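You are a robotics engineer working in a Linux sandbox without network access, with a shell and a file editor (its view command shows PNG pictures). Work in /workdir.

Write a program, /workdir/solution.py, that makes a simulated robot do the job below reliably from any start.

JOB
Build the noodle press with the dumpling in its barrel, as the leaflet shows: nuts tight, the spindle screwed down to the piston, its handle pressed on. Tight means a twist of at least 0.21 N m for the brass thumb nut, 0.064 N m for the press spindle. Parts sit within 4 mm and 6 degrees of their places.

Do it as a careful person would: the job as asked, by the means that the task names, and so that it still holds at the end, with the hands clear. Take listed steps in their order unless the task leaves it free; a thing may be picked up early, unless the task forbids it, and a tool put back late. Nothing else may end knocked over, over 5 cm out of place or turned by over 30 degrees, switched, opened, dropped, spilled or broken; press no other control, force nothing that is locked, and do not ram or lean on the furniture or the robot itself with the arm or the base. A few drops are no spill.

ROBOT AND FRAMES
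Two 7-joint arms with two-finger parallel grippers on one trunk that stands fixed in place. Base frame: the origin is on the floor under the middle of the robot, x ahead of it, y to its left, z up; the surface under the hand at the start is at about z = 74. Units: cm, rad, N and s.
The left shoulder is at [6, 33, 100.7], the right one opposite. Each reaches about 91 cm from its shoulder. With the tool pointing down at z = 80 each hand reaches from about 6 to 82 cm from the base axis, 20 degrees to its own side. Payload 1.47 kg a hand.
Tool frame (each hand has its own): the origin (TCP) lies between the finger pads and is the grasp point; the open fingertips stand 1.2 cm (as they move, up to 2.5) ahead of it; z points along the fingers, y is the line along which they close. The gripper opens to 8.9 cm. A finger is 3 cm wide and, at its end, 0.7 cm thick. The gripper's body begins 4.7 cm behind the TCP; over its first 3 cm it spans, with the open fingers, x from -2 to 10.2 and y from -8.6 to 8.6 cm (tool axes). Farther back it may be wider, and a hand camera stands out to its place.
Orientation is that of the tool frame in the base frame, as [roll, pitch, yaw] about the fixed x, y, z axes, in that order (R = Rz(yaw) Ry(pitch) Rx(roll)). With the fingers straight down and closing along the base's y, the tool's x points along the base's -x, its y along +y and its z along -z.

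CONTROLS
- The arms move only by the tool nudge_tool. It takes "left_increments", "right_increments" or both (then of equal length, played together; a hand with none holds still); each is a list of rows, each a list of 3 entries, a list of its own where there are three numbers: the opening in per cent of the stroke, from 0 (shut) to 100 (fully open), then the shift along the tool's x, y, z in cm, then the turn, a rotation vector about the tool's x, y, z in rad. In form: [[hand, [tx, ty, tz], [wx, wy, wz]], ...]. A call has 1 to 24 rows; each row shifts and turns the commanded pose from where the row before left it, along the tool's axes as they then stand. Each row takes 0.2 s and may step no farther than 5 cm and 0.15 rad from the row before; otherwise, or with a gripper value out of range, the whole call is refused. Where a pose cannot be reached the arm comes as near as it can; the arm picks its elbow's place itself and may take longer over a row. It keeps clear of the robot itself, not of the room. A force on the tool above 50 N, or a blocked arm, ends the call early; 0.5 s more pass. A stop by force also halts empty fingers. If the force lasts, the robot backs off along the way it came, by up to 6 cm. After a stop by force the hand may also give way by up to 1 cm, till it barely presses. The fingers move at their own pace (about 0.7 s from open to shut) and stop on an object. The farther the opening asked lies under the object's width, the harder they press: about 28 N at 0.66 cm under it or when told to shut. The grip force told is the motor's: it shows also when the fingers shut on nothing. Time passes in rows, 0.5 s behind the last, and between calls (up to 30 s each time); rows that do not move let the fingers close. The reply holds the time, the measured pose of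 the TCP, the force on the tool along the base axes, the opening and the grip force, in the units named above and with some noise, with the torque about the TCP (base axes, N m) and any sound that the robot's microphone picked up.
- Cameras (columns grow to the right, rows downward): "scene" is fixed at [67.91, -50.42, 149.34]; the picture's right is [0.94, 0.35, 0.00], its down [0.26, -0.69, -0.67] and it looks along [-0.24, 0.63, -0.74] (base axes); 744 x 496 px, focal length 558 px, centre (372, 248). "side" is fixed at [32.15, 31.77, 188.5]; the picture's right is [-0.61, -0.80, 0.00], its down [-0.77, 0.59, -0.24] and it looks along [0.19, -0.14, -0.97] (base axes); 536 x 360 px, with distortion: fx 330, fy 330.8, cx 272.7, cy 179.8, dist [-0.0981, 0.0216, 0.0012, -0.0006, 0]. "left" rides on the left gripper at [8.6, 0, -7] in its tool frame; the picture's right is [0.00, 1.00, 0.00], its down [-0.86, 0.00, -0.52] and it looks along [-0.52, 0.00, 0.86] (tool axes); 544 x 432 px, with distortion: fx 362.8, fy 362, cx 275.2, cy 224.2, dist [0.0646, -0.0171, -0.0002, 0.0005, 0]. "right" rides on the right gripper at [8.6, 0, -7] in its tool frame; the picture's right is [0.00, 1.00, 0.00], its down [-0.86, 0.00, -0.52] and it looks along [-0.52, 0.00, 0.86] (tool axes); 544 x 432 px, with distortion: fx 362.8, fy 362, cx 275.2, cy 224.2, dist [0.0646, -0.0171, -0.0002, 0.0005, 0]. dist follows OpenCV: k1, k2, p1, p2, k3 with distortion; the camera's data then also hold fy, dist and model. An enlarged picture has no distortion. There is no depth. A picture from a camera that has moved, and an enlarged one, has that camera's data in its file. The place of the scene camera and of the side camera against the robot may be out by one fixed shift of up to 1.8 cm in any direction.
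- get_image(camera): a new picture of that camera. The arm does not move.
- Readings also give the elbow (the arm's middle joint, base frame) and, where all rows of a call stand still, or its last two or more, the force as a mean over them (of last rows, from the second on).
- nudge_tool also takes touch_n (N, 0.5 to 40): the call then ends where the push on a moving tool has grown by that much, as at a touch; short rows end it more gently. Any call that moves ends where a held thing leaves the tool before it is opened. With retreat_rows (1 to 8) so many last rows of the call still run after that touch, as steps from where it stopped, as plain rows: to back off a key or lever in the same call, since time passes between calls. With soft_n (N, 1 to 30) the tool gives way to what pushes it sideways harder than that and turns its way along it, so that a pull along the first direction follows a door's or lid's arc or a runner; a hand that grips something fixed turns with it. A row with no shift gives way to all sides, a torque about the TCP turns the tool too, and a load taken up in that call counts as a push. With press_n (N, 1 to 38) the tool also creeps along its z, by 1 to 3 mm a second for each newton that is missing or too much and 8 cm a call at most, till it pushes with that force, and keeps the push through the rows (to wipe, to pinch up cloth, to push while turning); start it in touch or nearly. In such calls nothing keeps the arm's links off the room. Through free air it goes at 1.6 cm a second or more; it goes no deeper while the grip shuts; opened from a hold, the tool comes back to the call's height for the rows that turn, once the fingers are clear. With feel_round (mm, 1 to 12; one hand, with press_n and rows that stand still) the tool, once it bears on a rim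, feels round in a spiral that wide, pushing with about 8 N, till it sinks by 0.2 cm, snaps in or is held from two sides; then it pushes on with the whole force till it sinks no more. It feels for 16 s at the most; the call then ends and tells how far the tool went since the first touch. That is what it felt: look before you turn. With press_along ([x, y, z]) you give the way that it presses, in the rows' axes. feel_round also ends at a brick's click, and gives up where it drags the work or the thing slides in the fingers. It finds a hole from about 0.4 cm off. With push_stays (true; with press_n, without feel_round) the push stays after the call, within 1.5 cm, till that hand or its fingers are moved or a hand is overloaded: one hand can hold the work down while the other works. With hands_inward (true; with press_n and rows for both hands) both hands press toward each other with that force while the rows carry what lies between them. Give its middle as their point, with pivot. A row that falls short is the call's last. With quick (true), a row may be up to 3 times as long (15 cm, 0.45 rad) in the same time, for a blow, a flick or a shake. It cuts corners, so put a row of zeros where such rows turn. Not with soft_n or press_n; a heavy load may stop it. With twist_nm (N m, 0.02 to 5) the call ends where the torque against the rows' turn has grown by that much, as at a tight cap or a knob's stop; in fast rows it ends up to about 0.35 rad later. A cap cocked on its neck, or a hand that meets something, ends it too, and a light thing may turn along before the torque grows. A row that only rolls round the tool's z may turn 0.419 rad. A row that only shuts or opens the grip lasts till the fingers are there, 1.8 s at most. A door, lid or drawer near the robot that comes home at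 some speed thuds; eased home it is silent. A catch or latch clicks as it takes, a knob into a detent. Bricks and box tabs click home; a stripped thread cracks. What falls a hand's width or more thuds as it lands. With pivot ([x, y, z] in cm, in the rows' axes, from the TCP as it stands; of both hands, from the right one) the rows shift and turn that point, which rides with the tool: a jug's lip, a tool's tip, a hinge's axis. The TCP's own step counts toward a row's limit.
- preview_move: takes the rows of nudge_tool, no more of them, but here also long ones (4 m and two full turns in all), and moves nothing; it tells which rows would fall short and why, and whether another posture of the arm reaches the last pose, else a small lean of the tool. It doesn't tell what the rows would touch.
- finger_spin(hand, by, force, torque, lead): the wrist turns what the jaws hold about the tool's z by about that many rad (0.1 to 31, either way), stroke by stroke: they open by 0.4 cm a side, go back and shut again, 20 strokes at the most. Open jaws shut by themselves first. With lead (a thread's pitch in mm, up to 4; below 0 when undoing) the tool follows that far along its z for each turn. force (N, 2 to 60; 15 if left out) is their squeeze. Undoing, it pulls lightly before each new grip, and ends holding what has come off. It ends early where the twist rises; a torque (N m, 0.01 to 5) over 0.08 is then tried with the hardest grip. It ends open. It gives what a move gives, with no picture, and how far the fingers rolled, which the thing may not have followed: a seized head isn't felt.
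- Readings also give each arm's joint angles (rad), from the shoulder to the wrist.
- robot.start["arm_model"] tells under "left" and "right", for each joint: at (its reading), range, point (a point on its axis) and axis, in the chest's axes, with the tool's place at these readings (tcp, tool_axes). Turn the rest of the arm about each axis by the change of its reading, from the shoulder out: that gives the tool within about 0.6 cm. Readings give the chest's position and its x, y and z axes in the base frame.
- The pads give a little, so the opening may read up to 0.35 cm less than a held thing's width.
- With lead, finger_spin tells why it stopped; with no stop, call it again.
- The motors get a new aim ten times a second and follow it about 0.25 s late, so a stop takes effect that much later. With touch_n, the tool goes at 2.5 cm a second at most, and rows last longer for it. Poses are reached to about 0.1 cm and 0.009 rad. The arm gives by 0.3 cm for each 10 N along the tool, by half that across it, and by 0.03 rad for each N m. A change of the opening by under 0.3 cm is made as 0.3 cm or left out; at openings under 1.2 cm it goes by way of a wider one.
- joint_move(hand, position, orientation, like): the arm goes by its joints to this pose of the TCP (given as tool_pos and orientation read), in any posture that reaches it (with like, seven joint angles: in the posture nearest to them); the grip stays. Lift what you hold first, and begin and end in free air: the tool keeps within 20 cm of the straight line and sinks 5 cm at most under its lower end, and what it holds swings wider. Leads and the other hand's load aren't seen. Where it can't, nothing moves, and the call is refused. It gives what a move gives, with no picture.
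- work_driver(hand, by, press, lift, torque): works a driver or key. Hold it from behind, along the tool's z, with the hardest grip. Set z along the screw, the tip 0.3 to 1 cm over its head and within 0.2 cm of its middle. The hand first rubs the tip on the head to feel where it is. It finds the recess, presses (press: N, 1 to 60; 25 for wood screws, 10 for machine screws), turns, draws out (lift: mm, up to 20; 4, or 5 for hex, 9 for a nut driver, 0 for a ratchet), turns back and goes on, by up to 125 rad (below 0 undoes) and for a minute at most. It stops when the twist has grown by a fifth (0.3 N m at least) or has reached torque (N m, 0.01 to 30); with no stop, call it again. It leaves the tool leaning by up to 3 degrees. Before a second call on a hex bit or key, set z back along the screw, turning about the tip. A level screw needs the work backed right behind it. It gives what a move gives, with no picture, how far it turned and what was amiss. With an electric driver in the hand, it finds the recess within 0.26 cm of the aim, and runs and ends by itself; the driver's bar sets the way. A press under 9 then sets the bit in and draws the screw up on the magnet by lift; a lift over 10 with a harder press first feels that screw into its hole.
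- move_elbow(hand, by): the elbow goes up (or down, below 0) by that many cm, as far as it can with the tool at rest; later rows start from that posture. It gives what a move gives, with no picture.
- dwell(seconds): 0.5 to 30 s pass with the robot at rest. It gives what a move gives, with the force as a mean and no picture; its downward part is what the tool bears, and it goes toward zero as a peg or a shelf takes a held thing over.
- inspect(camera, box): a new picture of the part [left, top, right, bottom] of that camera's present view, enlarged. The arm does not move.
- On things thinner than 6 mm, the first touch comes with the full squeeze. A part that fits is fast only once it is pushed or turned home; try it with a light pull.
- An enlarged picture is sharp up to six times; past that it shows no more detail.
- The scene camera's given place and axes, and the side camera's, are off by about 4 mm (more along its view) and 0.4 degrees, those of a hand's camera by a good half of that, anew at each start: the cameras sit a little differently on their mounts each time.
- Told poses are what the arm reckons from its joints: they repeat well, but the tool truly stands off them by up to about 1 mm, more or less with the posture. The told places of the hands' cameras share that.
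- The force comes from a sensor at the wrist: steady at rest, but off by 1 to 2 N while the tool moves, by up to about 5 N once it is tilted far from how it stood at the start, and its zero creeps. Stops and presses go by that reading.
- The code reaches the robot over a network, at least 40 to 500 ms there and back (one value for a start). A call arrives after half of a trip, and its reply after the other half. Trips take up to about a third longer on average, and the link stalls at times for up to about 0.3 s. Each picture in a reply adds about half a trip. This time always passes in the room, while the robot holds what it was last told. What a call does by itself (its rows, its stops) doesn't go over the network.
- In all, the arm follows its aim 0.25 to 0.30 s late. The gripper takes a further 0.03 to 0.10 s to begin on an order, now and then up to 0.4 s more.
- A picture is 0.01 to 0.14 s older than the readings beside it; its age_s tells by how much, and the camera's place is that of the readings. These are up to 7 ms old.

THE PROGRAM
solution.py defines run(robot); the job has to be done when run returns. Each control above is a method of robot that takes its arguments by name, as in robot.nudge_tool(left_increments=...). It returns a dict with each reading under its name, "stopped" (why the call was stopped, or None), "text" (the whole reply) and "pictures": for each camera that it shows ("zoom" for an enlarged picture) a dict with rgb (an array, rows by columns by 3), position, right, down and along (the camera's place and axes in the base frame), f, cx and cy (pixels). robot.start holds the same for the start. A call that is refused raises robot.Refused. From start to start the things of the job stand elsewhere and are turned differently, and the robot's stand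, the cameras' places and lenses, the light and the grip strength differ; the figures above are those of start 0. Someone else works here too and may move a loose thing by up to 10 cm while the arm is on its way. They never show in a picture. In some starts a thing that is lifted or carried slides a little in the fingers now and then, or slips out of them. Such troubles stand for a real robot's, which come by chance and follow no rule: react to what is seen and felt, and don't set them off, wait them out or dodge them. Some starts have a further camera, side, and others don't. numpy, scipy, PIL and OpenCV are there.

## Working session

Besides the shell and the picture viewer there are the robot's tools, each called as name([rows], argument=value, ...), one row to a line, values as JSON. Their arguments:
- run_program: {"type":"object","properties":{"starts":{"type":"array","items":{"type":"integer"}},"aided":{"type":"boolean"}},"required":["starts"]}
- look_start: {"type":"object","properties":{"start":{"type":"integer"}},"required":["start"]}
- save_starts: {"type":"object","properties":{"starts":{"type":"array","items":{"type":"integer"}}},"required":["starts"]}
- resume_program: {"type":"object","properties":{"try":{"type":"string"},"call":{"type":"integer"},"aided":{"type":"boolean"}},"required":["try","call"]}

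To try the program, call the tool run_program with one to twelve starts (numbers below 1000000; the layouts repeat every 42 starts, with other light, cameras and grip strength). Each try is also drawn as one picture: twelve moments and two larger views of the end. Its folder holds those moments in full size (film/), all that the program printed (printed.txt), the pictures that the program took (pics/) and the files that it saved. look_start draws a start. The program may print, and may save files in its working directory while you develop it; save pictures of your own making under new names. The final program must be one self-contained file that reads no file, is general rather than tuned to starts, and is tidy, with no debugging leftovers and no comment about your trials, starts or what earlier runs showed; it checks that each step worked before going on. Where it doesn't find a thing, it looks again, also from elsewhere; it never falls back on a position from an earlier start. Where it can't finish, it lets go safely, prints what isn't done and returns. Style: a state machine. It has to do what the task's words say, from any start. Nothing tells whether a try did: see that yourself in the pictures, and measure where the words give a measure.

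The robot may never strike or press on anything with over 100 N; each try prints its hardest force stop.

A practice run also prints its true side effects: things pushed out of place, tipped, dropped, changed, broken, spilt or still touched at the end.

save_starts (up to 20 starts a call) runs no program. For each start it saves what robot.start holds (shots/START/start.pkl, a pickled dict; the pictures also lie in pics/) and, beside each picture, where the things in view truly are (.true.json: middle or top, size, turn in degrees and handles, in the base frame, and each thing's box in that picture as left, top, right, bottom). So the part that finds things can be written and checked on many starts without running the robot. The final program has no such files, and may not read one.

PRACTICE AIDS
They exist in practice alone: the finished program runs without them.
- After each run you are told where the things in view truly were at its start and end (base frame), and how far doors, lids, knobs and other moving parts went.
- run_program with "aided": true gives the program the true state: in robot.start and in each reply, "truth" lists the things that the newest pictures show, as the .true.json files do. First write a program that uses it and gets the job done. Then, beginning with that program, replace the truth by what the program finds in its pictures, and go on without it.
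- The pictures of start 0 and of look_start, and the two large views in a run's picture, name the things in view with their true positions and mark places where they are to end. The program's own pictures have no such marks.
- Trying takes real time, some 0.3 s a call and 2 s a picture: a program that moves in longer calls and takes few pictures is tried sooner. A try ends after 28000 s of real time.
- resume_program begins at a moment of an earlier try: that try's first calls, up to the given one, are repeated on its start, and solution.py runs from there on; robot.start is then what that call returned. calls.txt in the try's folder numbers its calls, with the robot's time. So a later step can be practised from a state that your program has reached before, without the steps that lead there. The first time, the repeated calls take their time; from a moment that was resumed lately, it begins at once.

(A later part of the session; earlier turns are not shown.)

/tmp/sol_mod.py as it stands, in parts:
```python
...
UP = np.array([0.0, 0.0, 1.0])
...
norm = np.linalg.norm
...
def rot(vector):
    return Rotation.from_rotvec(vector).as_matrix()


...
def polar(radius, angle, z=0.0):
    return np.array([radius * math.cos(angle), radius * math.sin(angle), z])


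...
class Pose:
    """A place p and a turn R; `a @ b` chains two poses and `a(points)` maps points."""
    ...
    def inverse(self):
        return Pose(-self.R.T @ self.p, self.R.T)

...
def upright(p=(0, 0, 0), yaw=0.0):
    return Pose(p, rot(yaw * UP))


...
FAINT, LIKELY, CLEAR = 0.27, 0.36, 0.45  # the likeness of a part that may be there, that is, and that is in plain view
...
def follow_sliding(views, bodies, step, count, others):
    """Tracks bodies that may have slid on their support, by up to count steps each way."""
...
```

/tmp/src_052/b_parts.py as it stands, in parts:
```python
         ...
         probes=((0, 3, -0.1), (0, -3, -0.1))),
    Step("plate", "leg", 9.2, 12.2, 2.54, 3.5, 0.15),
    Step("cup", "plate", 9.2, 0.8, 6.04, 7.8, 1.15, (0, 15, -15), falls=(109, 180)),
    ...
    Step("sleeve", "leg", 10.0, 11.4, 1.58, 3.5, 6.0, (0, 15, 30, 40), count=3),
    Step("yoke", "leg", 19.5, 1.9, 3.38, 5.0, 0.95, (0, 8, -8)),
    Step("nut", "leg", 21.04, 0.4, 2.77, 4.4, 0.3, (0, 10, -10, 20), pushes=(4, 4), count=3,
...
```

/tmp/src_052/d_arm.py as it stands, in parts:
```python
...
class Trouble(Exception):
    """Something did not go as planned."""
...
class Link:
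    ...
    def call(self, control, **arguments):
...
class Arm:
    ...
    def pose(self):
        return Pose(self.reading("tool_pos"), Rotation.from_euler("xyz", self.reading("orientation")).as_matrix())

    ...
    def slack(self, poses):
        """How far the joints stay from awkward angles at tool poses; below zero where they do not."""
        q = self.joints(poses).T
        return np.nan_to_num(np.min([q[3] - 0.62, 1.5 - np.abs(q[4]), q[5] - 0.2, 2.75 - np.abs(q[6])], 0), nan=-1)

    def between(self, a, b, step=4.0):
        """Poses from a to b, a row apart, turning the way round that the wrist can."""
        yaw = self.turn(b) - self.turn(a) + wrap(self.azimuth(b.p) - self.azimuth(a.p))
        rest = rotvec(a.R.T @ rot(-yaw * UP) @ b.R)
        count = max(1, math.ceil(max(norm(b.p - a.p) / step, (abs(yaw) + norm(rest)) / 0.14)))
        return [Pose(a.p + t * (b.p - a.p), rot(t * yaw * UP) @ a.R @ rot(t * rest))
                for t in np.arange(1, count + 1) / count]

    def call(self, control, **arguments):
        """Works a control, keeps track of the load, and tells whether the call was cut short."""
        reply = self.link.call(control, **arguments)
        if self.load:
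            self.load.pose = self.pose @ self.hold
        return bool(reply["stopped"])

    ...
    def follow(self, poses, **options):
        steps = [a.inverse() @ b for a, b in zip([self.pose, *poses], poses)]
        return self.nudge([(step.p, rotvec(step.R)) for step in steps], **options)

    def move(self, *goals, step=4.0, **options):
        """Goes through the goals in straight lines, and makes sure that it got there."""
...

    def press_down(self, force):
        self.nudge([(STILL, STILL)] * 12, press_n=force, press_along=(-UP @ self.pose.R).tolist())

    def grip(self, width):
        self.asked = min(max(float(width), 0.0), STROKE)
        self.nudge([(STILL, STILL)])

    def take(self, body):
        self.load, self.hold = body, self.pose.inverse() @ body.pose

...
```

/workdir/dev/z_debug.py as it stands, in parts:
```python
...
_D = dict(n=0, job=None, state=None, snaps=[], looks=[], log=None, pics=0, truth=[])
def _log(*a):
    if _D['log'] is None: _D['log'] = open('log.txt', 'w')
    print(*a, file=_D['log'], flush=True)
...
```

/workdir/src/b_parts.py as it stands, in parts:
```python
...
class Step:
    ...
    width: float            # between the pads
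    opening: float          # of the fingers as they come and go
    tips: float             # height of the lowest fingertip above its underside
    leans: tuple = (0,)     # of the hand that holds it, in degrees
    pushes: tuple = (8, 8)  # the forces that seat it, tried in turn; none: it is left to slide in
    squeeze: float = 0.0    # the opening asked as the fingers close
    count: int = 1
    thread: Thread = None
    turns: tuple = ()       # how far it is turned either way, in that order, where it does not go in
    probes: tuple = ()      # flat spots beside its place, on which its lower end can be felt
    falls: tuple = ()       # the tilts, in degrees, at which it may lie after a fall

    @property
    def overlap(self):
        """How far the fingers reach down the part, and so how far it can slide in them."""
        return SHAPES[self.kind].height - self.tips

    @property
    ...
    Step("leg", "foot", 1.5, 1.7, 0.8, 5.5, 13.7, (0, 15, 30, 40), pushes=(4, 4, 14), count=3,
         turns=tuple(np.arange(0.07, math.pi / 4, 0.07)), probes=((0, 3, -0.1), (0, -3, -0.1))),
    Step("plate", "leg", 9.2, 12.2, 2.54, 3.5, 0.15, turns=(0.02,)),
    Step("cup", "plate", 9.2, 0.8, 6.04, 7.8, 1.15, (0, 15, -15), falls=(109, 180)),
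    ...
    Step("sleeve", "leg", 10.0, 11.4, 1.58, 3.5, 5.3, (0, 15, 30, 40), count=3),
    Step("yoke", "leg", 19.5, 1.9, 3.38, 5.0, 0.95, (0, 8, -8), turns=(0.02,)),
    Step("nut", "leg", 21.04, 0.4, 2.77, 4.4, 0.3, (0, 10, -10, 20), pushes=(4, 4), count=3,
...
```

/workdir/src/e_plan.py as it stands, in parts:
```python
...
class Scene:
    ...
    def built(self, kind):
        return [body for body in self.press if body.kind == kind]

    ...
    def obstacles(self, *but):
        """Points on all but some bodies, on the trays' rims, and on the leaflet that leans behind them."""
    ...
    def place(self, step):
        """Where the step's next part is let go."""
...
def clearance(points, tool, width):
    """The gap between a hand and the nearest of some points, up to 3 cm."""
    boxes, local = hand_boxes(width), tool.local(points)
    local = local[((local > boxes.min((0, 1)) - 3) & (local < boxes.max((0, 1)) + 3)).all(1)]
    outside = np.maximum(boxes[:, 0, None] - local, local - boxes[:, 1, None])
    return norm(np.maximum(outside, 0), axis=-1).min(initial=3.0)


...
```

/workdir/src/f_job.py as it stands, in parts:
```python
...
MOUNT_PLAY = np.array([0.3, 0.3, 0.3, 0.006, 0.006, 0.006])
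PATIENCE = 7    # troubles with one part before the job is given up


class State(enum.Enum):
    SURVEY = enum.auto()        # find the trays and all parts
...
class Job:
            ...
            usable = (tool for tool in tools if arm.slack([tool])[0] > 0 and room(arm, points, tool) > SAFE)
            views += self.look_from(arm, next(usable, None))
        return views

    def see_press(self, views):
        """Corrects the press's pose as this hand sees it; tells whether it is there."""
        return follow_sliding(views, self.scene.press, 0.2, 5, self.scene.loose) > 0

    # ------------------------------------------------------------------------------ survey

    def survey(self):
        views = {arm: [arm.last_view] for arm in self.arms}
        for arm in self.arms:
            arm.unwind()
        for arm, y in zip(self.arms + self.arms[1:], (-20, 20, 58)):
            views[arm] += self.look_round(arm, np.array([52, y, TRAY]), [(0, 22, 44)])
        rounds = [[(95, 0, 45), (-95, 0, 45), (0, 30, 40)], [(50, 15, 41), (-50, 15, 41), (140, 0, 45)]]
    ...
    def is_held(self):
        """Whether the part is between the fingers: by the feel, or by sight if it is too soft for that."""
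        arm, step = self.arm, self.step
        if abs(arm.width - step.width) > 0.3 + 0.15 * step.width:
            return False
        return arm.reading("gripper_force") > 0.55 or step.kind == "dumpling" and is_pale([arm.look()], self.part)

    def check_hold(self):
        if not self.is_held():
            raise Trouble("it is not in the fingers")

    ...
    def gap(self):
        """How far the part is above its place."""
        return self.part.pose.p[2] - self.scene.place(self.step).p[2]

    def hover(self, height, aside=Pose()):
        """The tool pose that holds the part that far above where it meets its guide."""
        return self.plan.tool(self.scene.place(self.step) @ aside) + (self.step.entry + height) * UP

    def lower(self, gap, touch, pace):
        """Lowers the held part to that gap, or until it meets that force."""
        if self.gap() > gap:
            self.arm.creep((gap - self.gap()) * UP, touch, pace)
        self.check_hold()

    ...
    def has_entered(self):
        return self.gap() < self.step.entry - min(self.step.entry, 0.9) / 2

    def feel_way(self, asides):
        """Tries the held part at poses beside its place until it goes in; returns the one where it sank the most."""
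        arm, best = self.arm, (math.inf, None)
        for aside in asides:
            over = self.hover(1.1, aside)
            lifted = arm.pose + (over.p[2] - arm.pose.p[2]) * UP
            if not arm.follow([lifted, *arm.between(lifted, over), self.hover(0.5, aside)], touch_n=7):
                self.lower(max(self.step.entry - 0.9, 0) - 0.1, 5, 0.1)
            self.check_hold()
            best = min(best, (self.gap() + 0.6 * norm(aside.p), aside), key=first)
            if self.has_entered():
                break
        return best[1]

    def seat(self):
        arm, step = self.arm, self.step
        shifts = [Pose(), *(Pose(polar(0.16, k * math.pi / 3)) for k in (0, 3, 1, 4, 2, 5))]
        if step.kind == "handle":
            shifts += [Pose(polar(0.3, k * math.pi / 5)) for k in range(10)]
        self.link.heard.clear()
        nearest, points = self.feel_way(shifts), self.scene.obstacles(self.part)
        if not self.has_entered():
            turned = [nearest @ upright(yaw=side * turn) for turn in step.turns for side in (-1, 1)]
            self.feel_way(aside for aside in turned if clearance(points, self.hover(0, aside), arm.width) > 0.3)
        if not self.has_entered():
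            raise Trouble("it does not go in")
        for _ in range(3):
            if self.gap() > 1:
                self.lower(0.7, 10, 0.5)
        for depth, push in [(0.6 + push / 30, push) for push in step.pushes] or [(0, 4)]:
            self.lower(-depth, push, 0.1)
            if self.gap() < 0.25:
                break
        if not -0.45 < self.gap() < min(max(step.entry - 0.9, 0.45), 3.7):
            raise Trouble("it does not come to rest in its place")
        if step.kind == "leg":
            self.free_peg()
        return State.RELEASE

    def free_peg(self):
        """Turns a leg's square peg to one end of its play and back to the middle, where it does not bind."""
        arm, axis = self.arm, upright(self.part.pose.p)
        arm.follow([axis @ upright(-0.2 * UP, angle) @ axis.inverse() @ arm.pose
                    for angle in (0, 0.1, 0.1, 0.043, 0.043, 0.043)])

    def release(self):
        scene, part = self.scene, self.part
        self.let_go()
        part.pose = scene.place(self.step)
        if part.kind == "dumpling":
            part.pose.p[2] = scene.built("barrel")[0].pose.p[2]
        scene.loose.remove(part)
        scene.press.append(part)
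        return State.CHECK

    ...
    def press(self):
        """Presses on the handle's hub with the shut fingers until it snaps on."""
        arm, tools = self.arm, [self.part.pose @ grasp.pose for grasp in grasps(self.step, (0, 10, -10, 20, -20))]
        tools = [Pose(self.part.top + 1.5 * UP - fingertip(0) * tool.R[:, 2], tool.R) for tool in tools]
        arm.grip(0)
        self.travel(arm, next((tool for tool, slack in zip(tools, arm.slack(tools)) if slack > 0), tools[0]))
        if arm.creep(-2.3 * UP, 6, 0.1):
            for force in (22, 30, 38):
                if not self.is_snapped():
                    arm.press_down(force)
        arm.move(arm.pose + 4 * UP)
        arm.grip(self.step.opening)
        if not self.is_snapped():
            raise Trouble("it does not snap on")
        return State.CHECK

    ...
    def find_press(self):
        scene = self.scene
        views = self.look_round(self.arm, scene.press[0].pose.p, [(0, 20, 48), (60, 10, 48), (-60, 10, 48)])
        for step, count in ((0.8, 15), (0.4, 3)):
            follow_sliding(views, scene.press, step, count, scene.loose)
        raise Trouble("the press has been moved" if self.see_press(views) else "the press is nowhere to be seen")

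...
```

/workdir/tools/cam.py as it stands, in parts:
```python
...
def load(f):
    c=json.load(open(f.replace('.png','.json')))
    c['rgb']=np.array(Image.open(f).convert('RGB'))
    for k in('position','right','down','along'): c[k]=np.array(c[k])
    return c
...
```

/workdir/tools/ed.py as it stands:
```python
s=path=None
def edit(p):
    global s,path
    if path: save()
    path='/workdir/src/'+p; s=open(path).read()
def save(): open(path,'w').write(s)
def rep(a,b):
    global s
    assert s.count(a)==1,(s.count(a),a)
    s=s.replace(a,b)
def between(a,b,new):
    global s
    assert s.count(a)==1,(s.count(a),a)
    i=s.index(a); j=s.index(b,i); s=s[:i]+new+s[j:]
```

```bash
cd /workdir; export PYTHONPATH=tools:$PYTHONPATH; cp -r src /tmp/src_057; python3 - <<'E'
from ed import *
edit('f_job.py')
between('''    def see_press(self, views):''','''    # ------------------------------------------------------------------------------ survey''','''    def see_press(self, views, step=0.2, count=5):
        """Corrects the press's pose as this hand sees it; tells whether it is where it was.

        The dish has play in its seat, so it tells nothing and is only taken along.
        """
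        scene = self.scene
        foot, before = scene.press[0], scene.press[0].pose
        seen = follow_sliding(views, [body for body in scene.press if body.kind != "dish"], step, count, scene.bodies)
        for dish in scene.built("dish"):
            dish.pose = foot.pose @ before.inverse() @ dish.pose
        return seen > LIKELY and norm(foot.pose.p - before.p) < 0.6

''')
rep('''            follow_sliding(views, scene.press, step, count, scene.loose)
''','''            self.see_press(views, step, count)
''')
between('''    def feel_way(self, asides):''','''        for _ in range(3):
            if self.gap() > 1:''','''    def feel_way(self, asides):
        """Tries the held part at poses beside its place until it goes in; returns the middle of those that sank most."""
        arm, tried = self.arm, []
        for aside in asides:
            over = self.hover(1.1, aside)
            lifted = arm.pose + (over.p[2] - arm.pose.p[2]) * UP
            if not arm.follow([lifted, *arm.between(lifted, over), self.hover(0.5, aside)], touch_n=7):
                self.lower(max(self.step.entry - 0.9, 0) - 0.1, 5, 0.1)
            self.check_hold()
            tried.append((self.gap(), aside.p))
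            if self.has_entered():
                break
        return Pose(np.mean([shift for gap, shift in tried if gap < min(map(first, tried)) + 0.1], 0))

    def turn_in(self, aside):
        """Turns a leg to and fro on its socket, under a light push, until its square peg sinks in."""
        arm, points, yaw = self.arm, self.scene.obstacles(self.part), 0.0
        self.feel_way([aside])
        for turn, count in ((0.2, 1), (-0.2, 6), (0.2, 10)):
            for _ in range(count):
                poses = [arm.swung(angle) for angle in np.linspace(0, turn, 8)[1:]]
                if self.has_entered() or arm.slack(poses[-1:])[0] < -0.15:
                    break
                if clearance(points, poses[-1], arm.width) > 0.3:
                    arm.press_down(5, poses)
                    self.check_hold()

    def seat(self):
        arm, step = self.arm, self.step
        self.link.heard.clear()
        for asides in RINGS:
            nearest = self.feel_way(asides)
            if step.kind == "leg" and not self.has_entered():
                self.turn_in(nearest)
            elif step.kind in ("plate", "yoke") and not self.has_entered():
                self.feel_way(nearest @ upright(yaw=turn) for turn in (-0.02, 0.02))
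            if self.has_entered():
                break
        else:
            raise Trouble("it does not go in")
''')
rep('''arm, points, yaw = self.arm, self.scene.obstacles(self.part), 0.0''','''arm, points = self.arm, self.scene.obstacles(self.part)''')
rep('''        arm, step = self.arm, self.step
        self.link.heard.clear()
''','''        step = self.step
        self.link.heard.clear()
''')
between('''        arm, axis = self.arm, upright(self.part.pose.p)
        arm.follow([axis @''','''    def release(self):''','''        self.arm.follow([self.arm.swung(angle) + -0.2 * UP for angle in (0, 0.1, 0.1, 0.043, 0.043, 0.043)])

''')
rep('''PATIENCE = 7    # troubles with one part before the job is given up
''','''PATIENCE = 7    # troubles with one part before the job is given up
RINGS = [[Pose(), *(Pose(polar(0.16, k * math.pi / 3)) for k in (0, 3, 1, 4, 2, 5))],   # where a part is tried
         [Pose(polar(0.32, k * math.pi / 5)) for k in range(10)]]
''')
rep('''                    arm.press_down(force)
''','''                    arm.press_down(force, [arm.pose] * 12)
''')
edit('d_arm.py')
between('''    def press_down(self, force):''','''    def grip(self, width):''','''    def press_down(self, force, poses):
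        """Keeps pushing downward with a force while it goes through some poses."""
        self.follow(poses, press_n=force, press_along=(-UP @ self.pose.R).tolist())

    def swung(self, angle):
        """The tool pose that turns the load by an angle where it stands."""
        axis = upright(self.load.pose.p)
        return axis @ upright(yaw=angle) @ axis.inverse() @ self.pose

''')
edit('b_parts.py')
rep('''    turns: tuple = ()       # how far it is turned either way, in that order, where it does not go in
''','')
rep('''         turns=tuple(np.arange(0.07, math.pi / 4, 0.07)), probes=''','''         probes=''')
rep(''', 0.15, turns=(0.02,)),''',''', 0.15),''')
rep(''', (0, 8, -8), turns=(0.02,)),''',''', (0, 8, -8)),''')
save()
E
cat > dev/x11.py <<'E'

def experiment(job):
    arm, step, link = job.arm, job.step, job.link
    rng = np.random.default_rng(int(link.reply['clock'] * 1000))
    def truth():
        link.call('get_image', camera='scene')
        T = link.reply.get('truth', [])
        f = [t for t in T if t['name'].endswith('foot')]
        l = [t for t in T if t['name'].endswith('leg') and norm(np.array(t['centre']) - job.part.middle) < 4]
        return f[0] if f else None, l[0] if l else None
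    job.free_peg0 = job.free_peg
    try:
        for k in range(7):
            yaw = rng.choice([-1, 1]) * [0.12, 0.3, 0.7, 0.0, 0.15, 0.5, 0.0][k]; off = polar([0.2, 0.1, 0.1, 0.45, 0.35, 0.15, 0.5][k], rng.uniform(0, 7))
            good = arm.hold
            arm.load.pose = Pose(arm.load.pose.p + off, rot(yaw * UP) @ arm.load.pose.R); arm.take(arm.load)
            n, t = _D['n'], link.reply['clock']; _log(f'EXP {k} yaw {yaw:.2f} off {off} call {n}')
            try: job.seat(); ok = 'ok'
            except Trouble as e: ok = str(e)
            f, l = truth()
            print(k, f"yaw {yaw:.2f} off {norm(off):.2f} {ok} calls {n}+{_D['n'] - n} t {link.reply['clock'] - t:.0f} gap {job.gap():.2f} foot", f and (f['centre'][:2], f['yaw']), 'leg', l and (l['centre'], l['yaw'], l['tilt']), flush=True)
            if ok != 'ok':
                arm.move(arm.pose + 1.5 * UP); arm.hold = good; continue
            arm.load.pose = Pose(job.scene.place(step).p, rot((job.scene.place(step).yaw - (job.plan.put.facing - job.plan.take.facing) * -1) * UP)); arm.take(arm.load)
            arm.move(arm.pose + 2.8 * UP, step=0.8)
            f, l = truth(); print('     lifted', l and (l['centre'], l['yaw'], l['tilt']), 'lean', job.plan.take.lean, 'turn', round(arm.turn(arm.pose), 2))
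    except Trouble as e: print(e)
E
grep -n "def tool" -A3 src/e_plan.py; python3 tools/build.py stop=SEAT:17 exp=dev/x11.py max=2; awk 'length>120' src/*.py
```

```text
223:    def tool(self, place):
224-        """The tool pose that brings the held part to a place."""
225-        return place @ upright(yaw=self.put.facing - self.take.facing) @ self.arm.hold.inverse()
226-
2010 lines
        """Tries the held part at poses beside its place until it goes in; returns the middle of those that sank most."""
```

```bash
cd /workdir; export PYTHONPATH=tools:$PYTHONPATH; python3 - <<'E'
from ed import *
edit('f_job.py')
rep('''until it goes in; returns the middle of those that sank most."""''','''until it goes in; returns the middle of the deepest."""''')
save()
E
python3 tools/build.py stop=SEAT:16 exp=dev/x11.py max=2
```

```text
2010 lines
```

run_program(starts=[141,121,134,136], aided=true)

```text
start 141: the program ran to its end; ended at 1035 s after 495 calls; force stops 0; side effects: press leg1 is still touched; picture: runs/059_start141/film.png
truly, at the start (base frame, cm): cast iron press foot middle [61.2, 15.1, 75.6], turned -89.0 degrees; catch dish middle [50.6, 36.9, 75.2], turned -90.0 degrees; three-cornered plate middle [51.8, 57.4, 74.8], turned -90.0 degrees; three-armed yoke middle [67.3, 57.5, 75.4], turned -90.0 degrees; press leg middle [72.2, -3.5, 84.4], turned -90.0 degrees; brass sleeve middle [62.7, -3.5, 79.1], turned -90.0 degrees; press leg middle [72.2, -11.0, 84.4], turned -90.0 degrees; brass sleeve middle [62.7, -11.0, 79.1], turned -90.0 degrees; press leg middle [72.2, -18.5, 84.4], turned -90.0 degrees; brass sleeve middle [62.7, -18.5, 79.1], turned -90.0 degrees; holed die cup middle [61.6, 36.0, 75.6], turned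 -90.0 degrees; press barrel middle [62.7, -28.0, 77.5], turned -90.0 degrees; rice dumpling middle [48.7, -28.0, 76.1], turned -90.0 degrees; press piston middle [54.2, -18.5, 77.0], turned -90.0 degrees; brass thumb nut middle [47.2, -3.5, 75.1], turned -90.0 degrees; brass thumb nut middle [47.2, -11.0, 75.1], turned -90.0 degrees
truly, at the end (base frame, cm): cast iron press foot middle [61.2, 15.1, 75.6], turned -89.0 degrees; catch dish middle [61.2, 15.1, 76.2], turned -72.0 degrees; three-cornered plate middle [51.8, 57.4, 74.8], turned -90.0 degrees; three-armed yoke middle [67.3, 57.5, 75.4], turned -90.0 degrees; press leg middle [68.4, 15.2, 85.4], turned -90.0 degrees; brass sleeve middle [62.7, -3.5, 79.1], turned -90.0 degrees; press leg middle [57.1, 21.3, 88.8], turned 50.0 degrees; brass sleeve middle [62.7, -11.0, 79.1], turned -90.0 degrees; press leg middle [72.2, -18.5, 84.4], turned -90.0 degrees; brass sleeve middle [62.7, -18.5, 79.1], turned -90.0 degrees; holed die cup middle [61.6, 36.0, 75.6], turned -90.0 degrees; press barrel middle [62.7, -28.0, 77.5], turned -90.0 degrees; rice dumpling middle [48.7, -28.0, 76.1], turned -90.0 degrees; press piston middle [54.2, -18.5, 77.0], turned -90.0 degrees; brass thumb nut middle [47.2, -3.5, 75.1], turned -90.0 degrees; brass thumb nut middle [47.2, -11.0, 75.1], turned -90.0 degrees
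0 yaw 0.12 off 0.20 ok calls 82+20 t 40 gap 0.08 foot ([61.2, 15.1], -89.0) leg ([57.5, 21.1, 85.5], 30.0, 1)
     lifted ([57.5, 21.1, 88.1], 30.0, 2) lean 30 turn 0.64
1 yaw 0.30 off 0.10 ok calls 104+32 t 65 gap -0.04 foot ([61.2, 15.1], -89.0) leg ([57.6, 21.1, 85.5], 30.0, 1)
     lifted ([57.6, 21.1, 88.1], 31.0, 1) lean 30 turn 0.6
2 yaw 0.70 off 0.10 it does not go in calls 138+73 t 150 gap 1.64 foot ([61.2, 15.1], -89.0) leg ([57.5, 21.1, 87.1], 53.0, 4)
3 yaw 0.00 off 0.45 it does not go in calls 212+73 t 152 gap 1.64 foot ([61.2, 15.1], -89.0) leg ([57.5, 20.9, 87.2], 52.0, 2)
4 yaw 0.15 off 0.35 it does not go in calls 286+71 t 150 gap 1.62 foot ([61.2, 15.1], -89.0) leg ([57.7, 20.8, 87.2], 55.0, 3)
5 yaw 0.50 off 0.15 it does not go in calls 358+67 t 144 gap 1.55 foot ([61.2, 15.1], -89.0) leg ([57.6, 20.9, 87.1], 50.0, 4)
6 yaw -0.00 off 0.50 it does not go in calls 426+67 t 145 gap 1.55 foot ([61.2, 15.1], -89.0) leg ([57.1, 21.3, 87.2], 50.0, 3)
clock 1034.9 calls 495 left to do 16

start 121: the program ran to its end; ended at 674 s after 310 calls; force stops 0; side effects: press leg1 is still touched; picture: runs/059_start121/film.png
truly, at the start (base frame, cm): cast iron press foot middle [56.2, 30.0, 75.6], turned -90.0 degrees; catch dish middle [45.7, 50.0, 75.2], turned -90.0 degrees; three-cornered plate middle [47.0, 70.5, 74.8], turned -90.0 degrees; three-armed yoke middle [62.5, 70.5, 75.4], turned -90.0 degrees; press leg middle [66.8, 11.9, 84.4], turned -90.0 degrees; brass sleeve middle [57.3, 11.8, 79.1], turned -90.0 degrees; press leg middle [66.9, 4.4, 84.4], turned -90.0 degrees; brass sleeve middle [57.4, 4.3, 79.1], turned -90.0 degrees; press leg middle [66.9, -3.1, 84.4], turned -90.0 degrees; brass sleeve middle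 [57.4, -3.2, 79.1], turned -90.0 degrees; holed die cup middle [56.7, 49.0, 75.6], turned -90.0 degrees; press barrel middle [57.5, -12.7, 77.5], turned -90.0 degrees; rice dumpling middle [43.5, -12.8, 76.1], turned -90.0 degrees; press piston middle [48.9, -3.2, 77.0], turned -90.0 degrees; brass thumb nut middle [41.8, 11.7, 75.1], turned -90.0 degrees; brass thumb nut middle [41.9, 4.2, 75.1], turned -90.0 degrees
truly, at the end (base frame, cm): cast iron press foot middle [56.0, 30.1, 75.6], turned -89.0 degrees; catch dish middle [56.0, 30.1, 76.2], turned 135.0 degrees; three-cornered plate middle [47.0, 70.5, 74.8], turned -90.0 degrees; three-armed yoke middle [62.5, 70.5, 75.4], turned -90.0 degrees; press leg middle [63.2, 30.2, 85.4], turned 1.0 degrees; brass sleeve middle [57.3, 11.8, 79.1], turned -90.0 degrees; press leg middle [53.6, 36.2, 89.8], turned -120.0 degrees; brass sleeve middle [57.4, 4.3, 79.1], turned -90.0 degrees; press leg middle [66.9, -3.1, 84.4], turned -90.0 degrees; brass sleeve middle [57.4, -3.2, 79.1], turned -90.0 degrees; holed die cup middle [56.7, 49.0, 75.6], turned -90.0 degrees; press barrel middle [57.5, -12.7, 77.5], turned -90.0 degrees; rice dumpling middle [43.5, -12.8, 76.1], turned -90.0 degrees; press piston middle [48.9, -3.2, 77.0], turned -90.0 degrees; brass thumb nut middle [41.8, 11.7, 75.1], turned -90.0 degrees; brass thumb nut middle [41.9, 4.2, 75.1], turned -90.0 degrees
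  (call 35, GRASP)
dish: it is not in the fingers
0 yaw 0.12 off 0.20 ok calls 99+71 t 161 gap -0.08 foot ([56.2, 30.0], -90.0) leg ([52.5, 36.2, 85.5], -61.0, 1)
     lifted ([52.5, 36.3, 88.1], -61.0, 1) lean 15 turn -0.46
1 yaw 0.30 off 0.10 ok calls 172+34 t 74 gap -0.02 foot ([56.2, 30.0], -90.0) leg ([52.5, 36.3, 85.5], -61.0, 1)
     lifted ([52.4, 36.3, 88.1], -61.0, 2) lean 15 turn -0.32
2 yaw 0.70 off 0.10 ok calls 208+65 t 142 gap 0.50 foot ([56.2, 30.0], -90.0) leg ([52.4, 36.7, 86.0], -150.0, 3)
     lifted ([52.4, 36.7, 88.8], -150.0, 2) lean 15 turn -1.39
3 yaw -0.00 off 0.45 ok calls 276+10 t 17 gap 0.38 foot ([56.0, 30.1], -89.0) leg ([53.0, 36.3, 87.2], -147.0, 1)
     lifted ([52.9, 36.3, 89.7], -147.0, 2) lean 15 turn -1.34
4 yaw 0.15 off 0.35 ok calls 288+5 t 11 gap -0.01 foot ([56.0, 30.1], -89.0) leg ([53.1, 36.0, 87.2], -153.0, 1)
     lifted ([53.0, 36.0, 89.7], -153.0, 1) lean 15 turn -1.44
5 yaw -0.50 off 0.15 ok calls 295+5 t 11 gap -0.00 foot ([56.0, 30.1], -89.0) leg ([53.2, 36.4, 87.2], -122.0, 1)
     lifted ([53.2, 36.4, 89.7], -122.0, 1) lean 15 turn -0.9
6 yaw 0.00 off 0.50 ok calls 302+5 t 11 gap 0.01 foot ([56.0, 30.1], -89.0) leg ([53.6, 36.2, 87.2], -120.0, 1)
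     lifted ([53.6, 36.2, 89.8], -120.0, 1) lean 15 turn -0.85
clock 673.4 calls 310 left to do 16

start 134: the program ran to its end; ended at 1000 s after 428 calls; force stops 0; side effects: press leg1 is still touched; picture: runs/059_start134/film.png
truly, at the start (base frame, cm): cast iron press foot middle [56.2, 15.0, 75.6], turned -90.0 degrees; catch dish middle [44.2, 37.3, 75.2], turned -89.0 degrees; three-cornered plate middle [45.2, 57.8, 74.8], turned -89.0 degrees; three-armed yoke middle [60.7, 58.0, 75.4], turned -89.0 degrees; press leg middle [67.2, -3.5, 84.4], turned -90.0 degrees; brass sleeve middle [57.7, -3.5, 79.1], turned -90.0 degrees; press leg middle [67.2, -11.0, 84.4], turned -90.0 degrees; brass sleeve middle [57.7, -11.0, 79.1], turned -90.0 degrees; press leg middle [67.2, -18.5, 84.4], turned -90.0 degrees; brass sleeve middle [57.7, -18.5, 79.1], turned -90.0 degrees; holed die cup middle [55.2, 36.5, 75.6], turned -89.0 degrees; press barrel middle [57.7, -28.0, 77.5], turned -90.0 degrees; rice dumpling middle [43.7, -28.0, 76.1], turned -90.0 degrees; press piston middle [49.2, -18.5, 77.0], turned -90.0 degrees; brass thumb nut middle [42.2, -3.5, 75.1], turned -90.0 degrees; brass thumb nut middle [42.2, -11.0, 75.1], turned -90.0 degrees
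truly, at the end (base frame, cm): cast iron press foot middle [56.2, 15.0, 75.6], turned -90.0 degrees; catch dish middle [56.2, 15.1, 76.2], turned -73.0 degrees; three-cornered plate middle [45.2, 57.8, 74.8], turned -89.0 degrees; three-armed yoke middle [60.7, 58.0, 75.4], turned -89.0 degrees; press leg middle [63.4, 15.0, 85.4], turned -90.0 degrees; brass sleeve middle [57.7, -3.5, 79.1], turned -90.0 degrees; press leg middle [52.7, 20.4, 88.5], turned 69.0 degrees; brass sleeve middle [57.7, -11.0, 79.1], turned -90.0 degrees; press leg middle [67.2, -18.5, 84.4], turned -90.0 degrees; brass sleeve middle [57.7, -18.5, 79.1], turned -90.0 degrees; holed die cup middle [55.2, 36.5, 75.6], turned -89.0 degrees; press barrel middle [57.7, -28.0, 77.5], turned -90.0 degrees; rice dumpling middle [43.7, -28.0, 76.1], turned -90.0 degrees; press piston middle [49.2, -18.5, 77.0], turned -90.0 degrees; brass thumb nut middle [42.2, -3.5, 75.1], turned -90.0 degrees; brass thumb nut middle [42.2, -11.0, 75.1], turned -90.0 degrees
0 yaw -0.12 off 0.20 ok calls 79+31 t 73 gap 0.04 foot ([56.2, 15.0], -90.0) leg ([52.5, 21.1, 85.5], 29.0, 1)
     lifted ([52.4, 21.2, 88.0], 30.0, 1) lean 15 turn 0.34
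1 yaw 0.30 off 0.10 it does not go in calls 112+73 t 172 gap 1.63 foot ([56.2, 15.0], -90.0) leg ([52.7, 20.8, 87.2], 64.0, 1)
2 yaw -0.70 off 0.10 ok calls 186+60 t 142 gap -0.07 foot ([56.2, 15.0], -90.0) leg ([52.5, 21.3, 85.5], 29.0, 0)
     lifted ([52.6, 21.3, 88.3], 28.0, 1) lean 15 turn 0.39
3 yaw 0.00 off 0.45 ok calls 249+60 t 142 gap -0.06 foot ([56.2, 15.0], -90.0) leg ([52.5, 21.1, 85.5], 29.0, 1)
     lifted ([52.5, 21.2, 88.0], 29.0, 1) lean 15 turn 0.63
4 yaw 0.15 off 0.35 ok calls 311+21 t 48 gap 0.10 foot ([56.2, 15.0], -90.0) leg ([52.5, 21.0, 85.6], 29.0, 2)
     lifted ([52.4, 20.9, 88.4], 30.0, 2) lean 15 turn 0.73
5 yaw -0.50 off 0.15 ok calls 334+22 t 54 gap -0.12 foot ([56.2, 15.0], -90.0) leg ([52.5, 21.1, 85.5], 29.0, 1)
     lifted ([52.5, 21.1, 88.1], 30.0, 2) lean 15 turn 0.68
6 yaw 0.00 off 0.50 it does not go in calls 358+69 t 158 gap 1.65 foot ([56.2, 15.0], -90.0) leg ([52.6, 20.3, 87.2], 69.0, 0)
clock 999.9 calls 428 left to do 16

start 136: the program ran to its end; ended at 484 s after 247 calls; force stops 0; side effects: press leg1 is still touched; picture: runs/059_start136/film.png
truly, at the start (base frame, cm): cast iron press foot middle [50.3, 25.0, 75.6], turned -93.0 degrees; catch dish middle [41.3, 46.2, 75.2], turned -89.0 degrees; three-cornered plate middle [42.2, 66.7, 74.8], turned -89.0 degrees; three-armed yoke middle [57.7, 67.0, 75.4], turned -89.0 degrees; press leg middle [62.2, 6.5, 84.4], turned -90.0 degrees; brass sleeve middle [52.7, 6.5, 79.1], turned -90.0 degrees; press leg middle [62.2, -1.0, 84.4], turned -90.0 degrees; brass sleeve middle [52.7, -1.0, 79.1], turned -90.0 degrees; press leg middle [62.2, -8.5, 84.4], turned -90.0 degrees; brass sleeve middle [52.7, -8.5, 79.1], turned -90.0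 degrees; holed die cup middle [52.3, 45.4, 75.6], turned -89.0 degrees; press barrel middle [52.7, -18.0, 77.5], turned -90.0 degrees; rice dumpling middle [38.7, -18.0, 76.1], turned -90.0 degrees; press piston middle [44.2, -8.5, 77.0], turned -90.0 degrees; brass thumb nut middle [37.2, 6.5, 75.1], turned -90.0 degrees; brass thumb nut middle [37.2, -1.0, 75.1], turned -90.0 degrees
truly, at the end (base frame, cm): cast iron press foot middle [50.3, 25.0, 75.6], turned -93.0 degrees; catch dish middle [50.2, 25.1, 76.2], turned -75.0 degrees; three-cornered plate middle [42.2, 66.7, 74.8], turned -89.0 degrees; three-armed yoke middle [57.7, 67.0, 75.4], turned -89.0 degrees; press leg middle [57.5, 24.6, 85.4], turned -4.0 degrees; brass sleeve middle [52.7, 6.5, 79.1], turned -90.0 degrees; press leg middle [46.4, 30.9, 87.9], turned 15.0 degrees; brass sleeve middle [52.7, -1.0, 79.1], turned -90.0 degrees; press leg middle [62.2, -8.5, 84.4], turned -90.0 degrees; brass sleeve middle [52.7, -8.5, 79.1], turned -90.0 degrees; holed die cup middle [52.3, 45.4, 75.6], turned -89.0 degrees; press barrel middle [52.7, -18.0, 77.5], turned -90.0 degrees; rice dumpling middle [38.7, -18.0, 76.1], turned -90.0 degrees; press piston middle [44.2, -8.5, 77.0], turned -90.0 degrees; brass thumb nut middle [37.2, 6.5, 75.1], turned -90.0 degrees; brass thumb nut middle [37.2, -1.0, 75.1], turned -90.0 degrees
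0 yaw 0.12 off 0.20 ok calls 81+21 t 42 gap -0.01 foot ([50.3, 25.0], -93.0) leg ([47.2, 31.5, 85.5], -64.0, 1)
     lifted ([47.1, 31.5, 88.1], -64.0, 1) lean 0 turn -0.61
1 yaw 0.30 off 0.10 ok calls 104+32 t 63 gap -0.04 foot ([50.3, 25.0], -93.0) leg ([47.1, 31.5, 85.5], -65.0, 1)
     lifted ([47.1, 31.5, 88.3], -64.0, 1) lean 0 turn -0.66
2 yaw -0.70 off 0.10 it does not go in calls 138+73 t 147 gap 1.60 foot ([50.3, 25.0], -93.0) leg ([46.8, 31.3, 87.1], 42.0, 7)
3 yaw -0.00 off 0.45 ok calls 213+11 t 24 gap -0.08 foot ([50.3, 25.0], -93.0) leg ([46.4, 31.0, 85.5], -13.0, 9)
     lifted ([46.3, 31.1, 88.1], -13.0, 9) lean 0 turn 0.09
4 yaw 0.15 off 0.35 ok calls 226+5 t 10 gap -0.04 foot ([50.3, 25.0], -93.0) leg ([46.5, 31.3, 85.5], -19.0, 11)
     lifted ([46.5, 31.2, 88.1], -19.0, 11) lean 0 turn -0.02
5 yaw -0.50 off 0.15 ok calls 233+5 t 10 gap 0.00 foot ([50.3, 25.0], -93.0) leg ([46.8, 30.8, 85.5], 12.0, 10)
     lifted ([46.8, 30.9, 88.0], 12.0, 10) lean 0 turn 0.53
6 yaw 0.00 off 0.50 ok calls 240+5 t 10 gap -0.20 foot ([50.3, 25.0], -93.0) leg ([46.4, 31.0, 85.3], 15.0, 11)
     lifted ([46.4, 30.9, 87.9], 15.0, 11) lean 0 turn 0.56
clock 484.3 calls 247 left to do 16
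```

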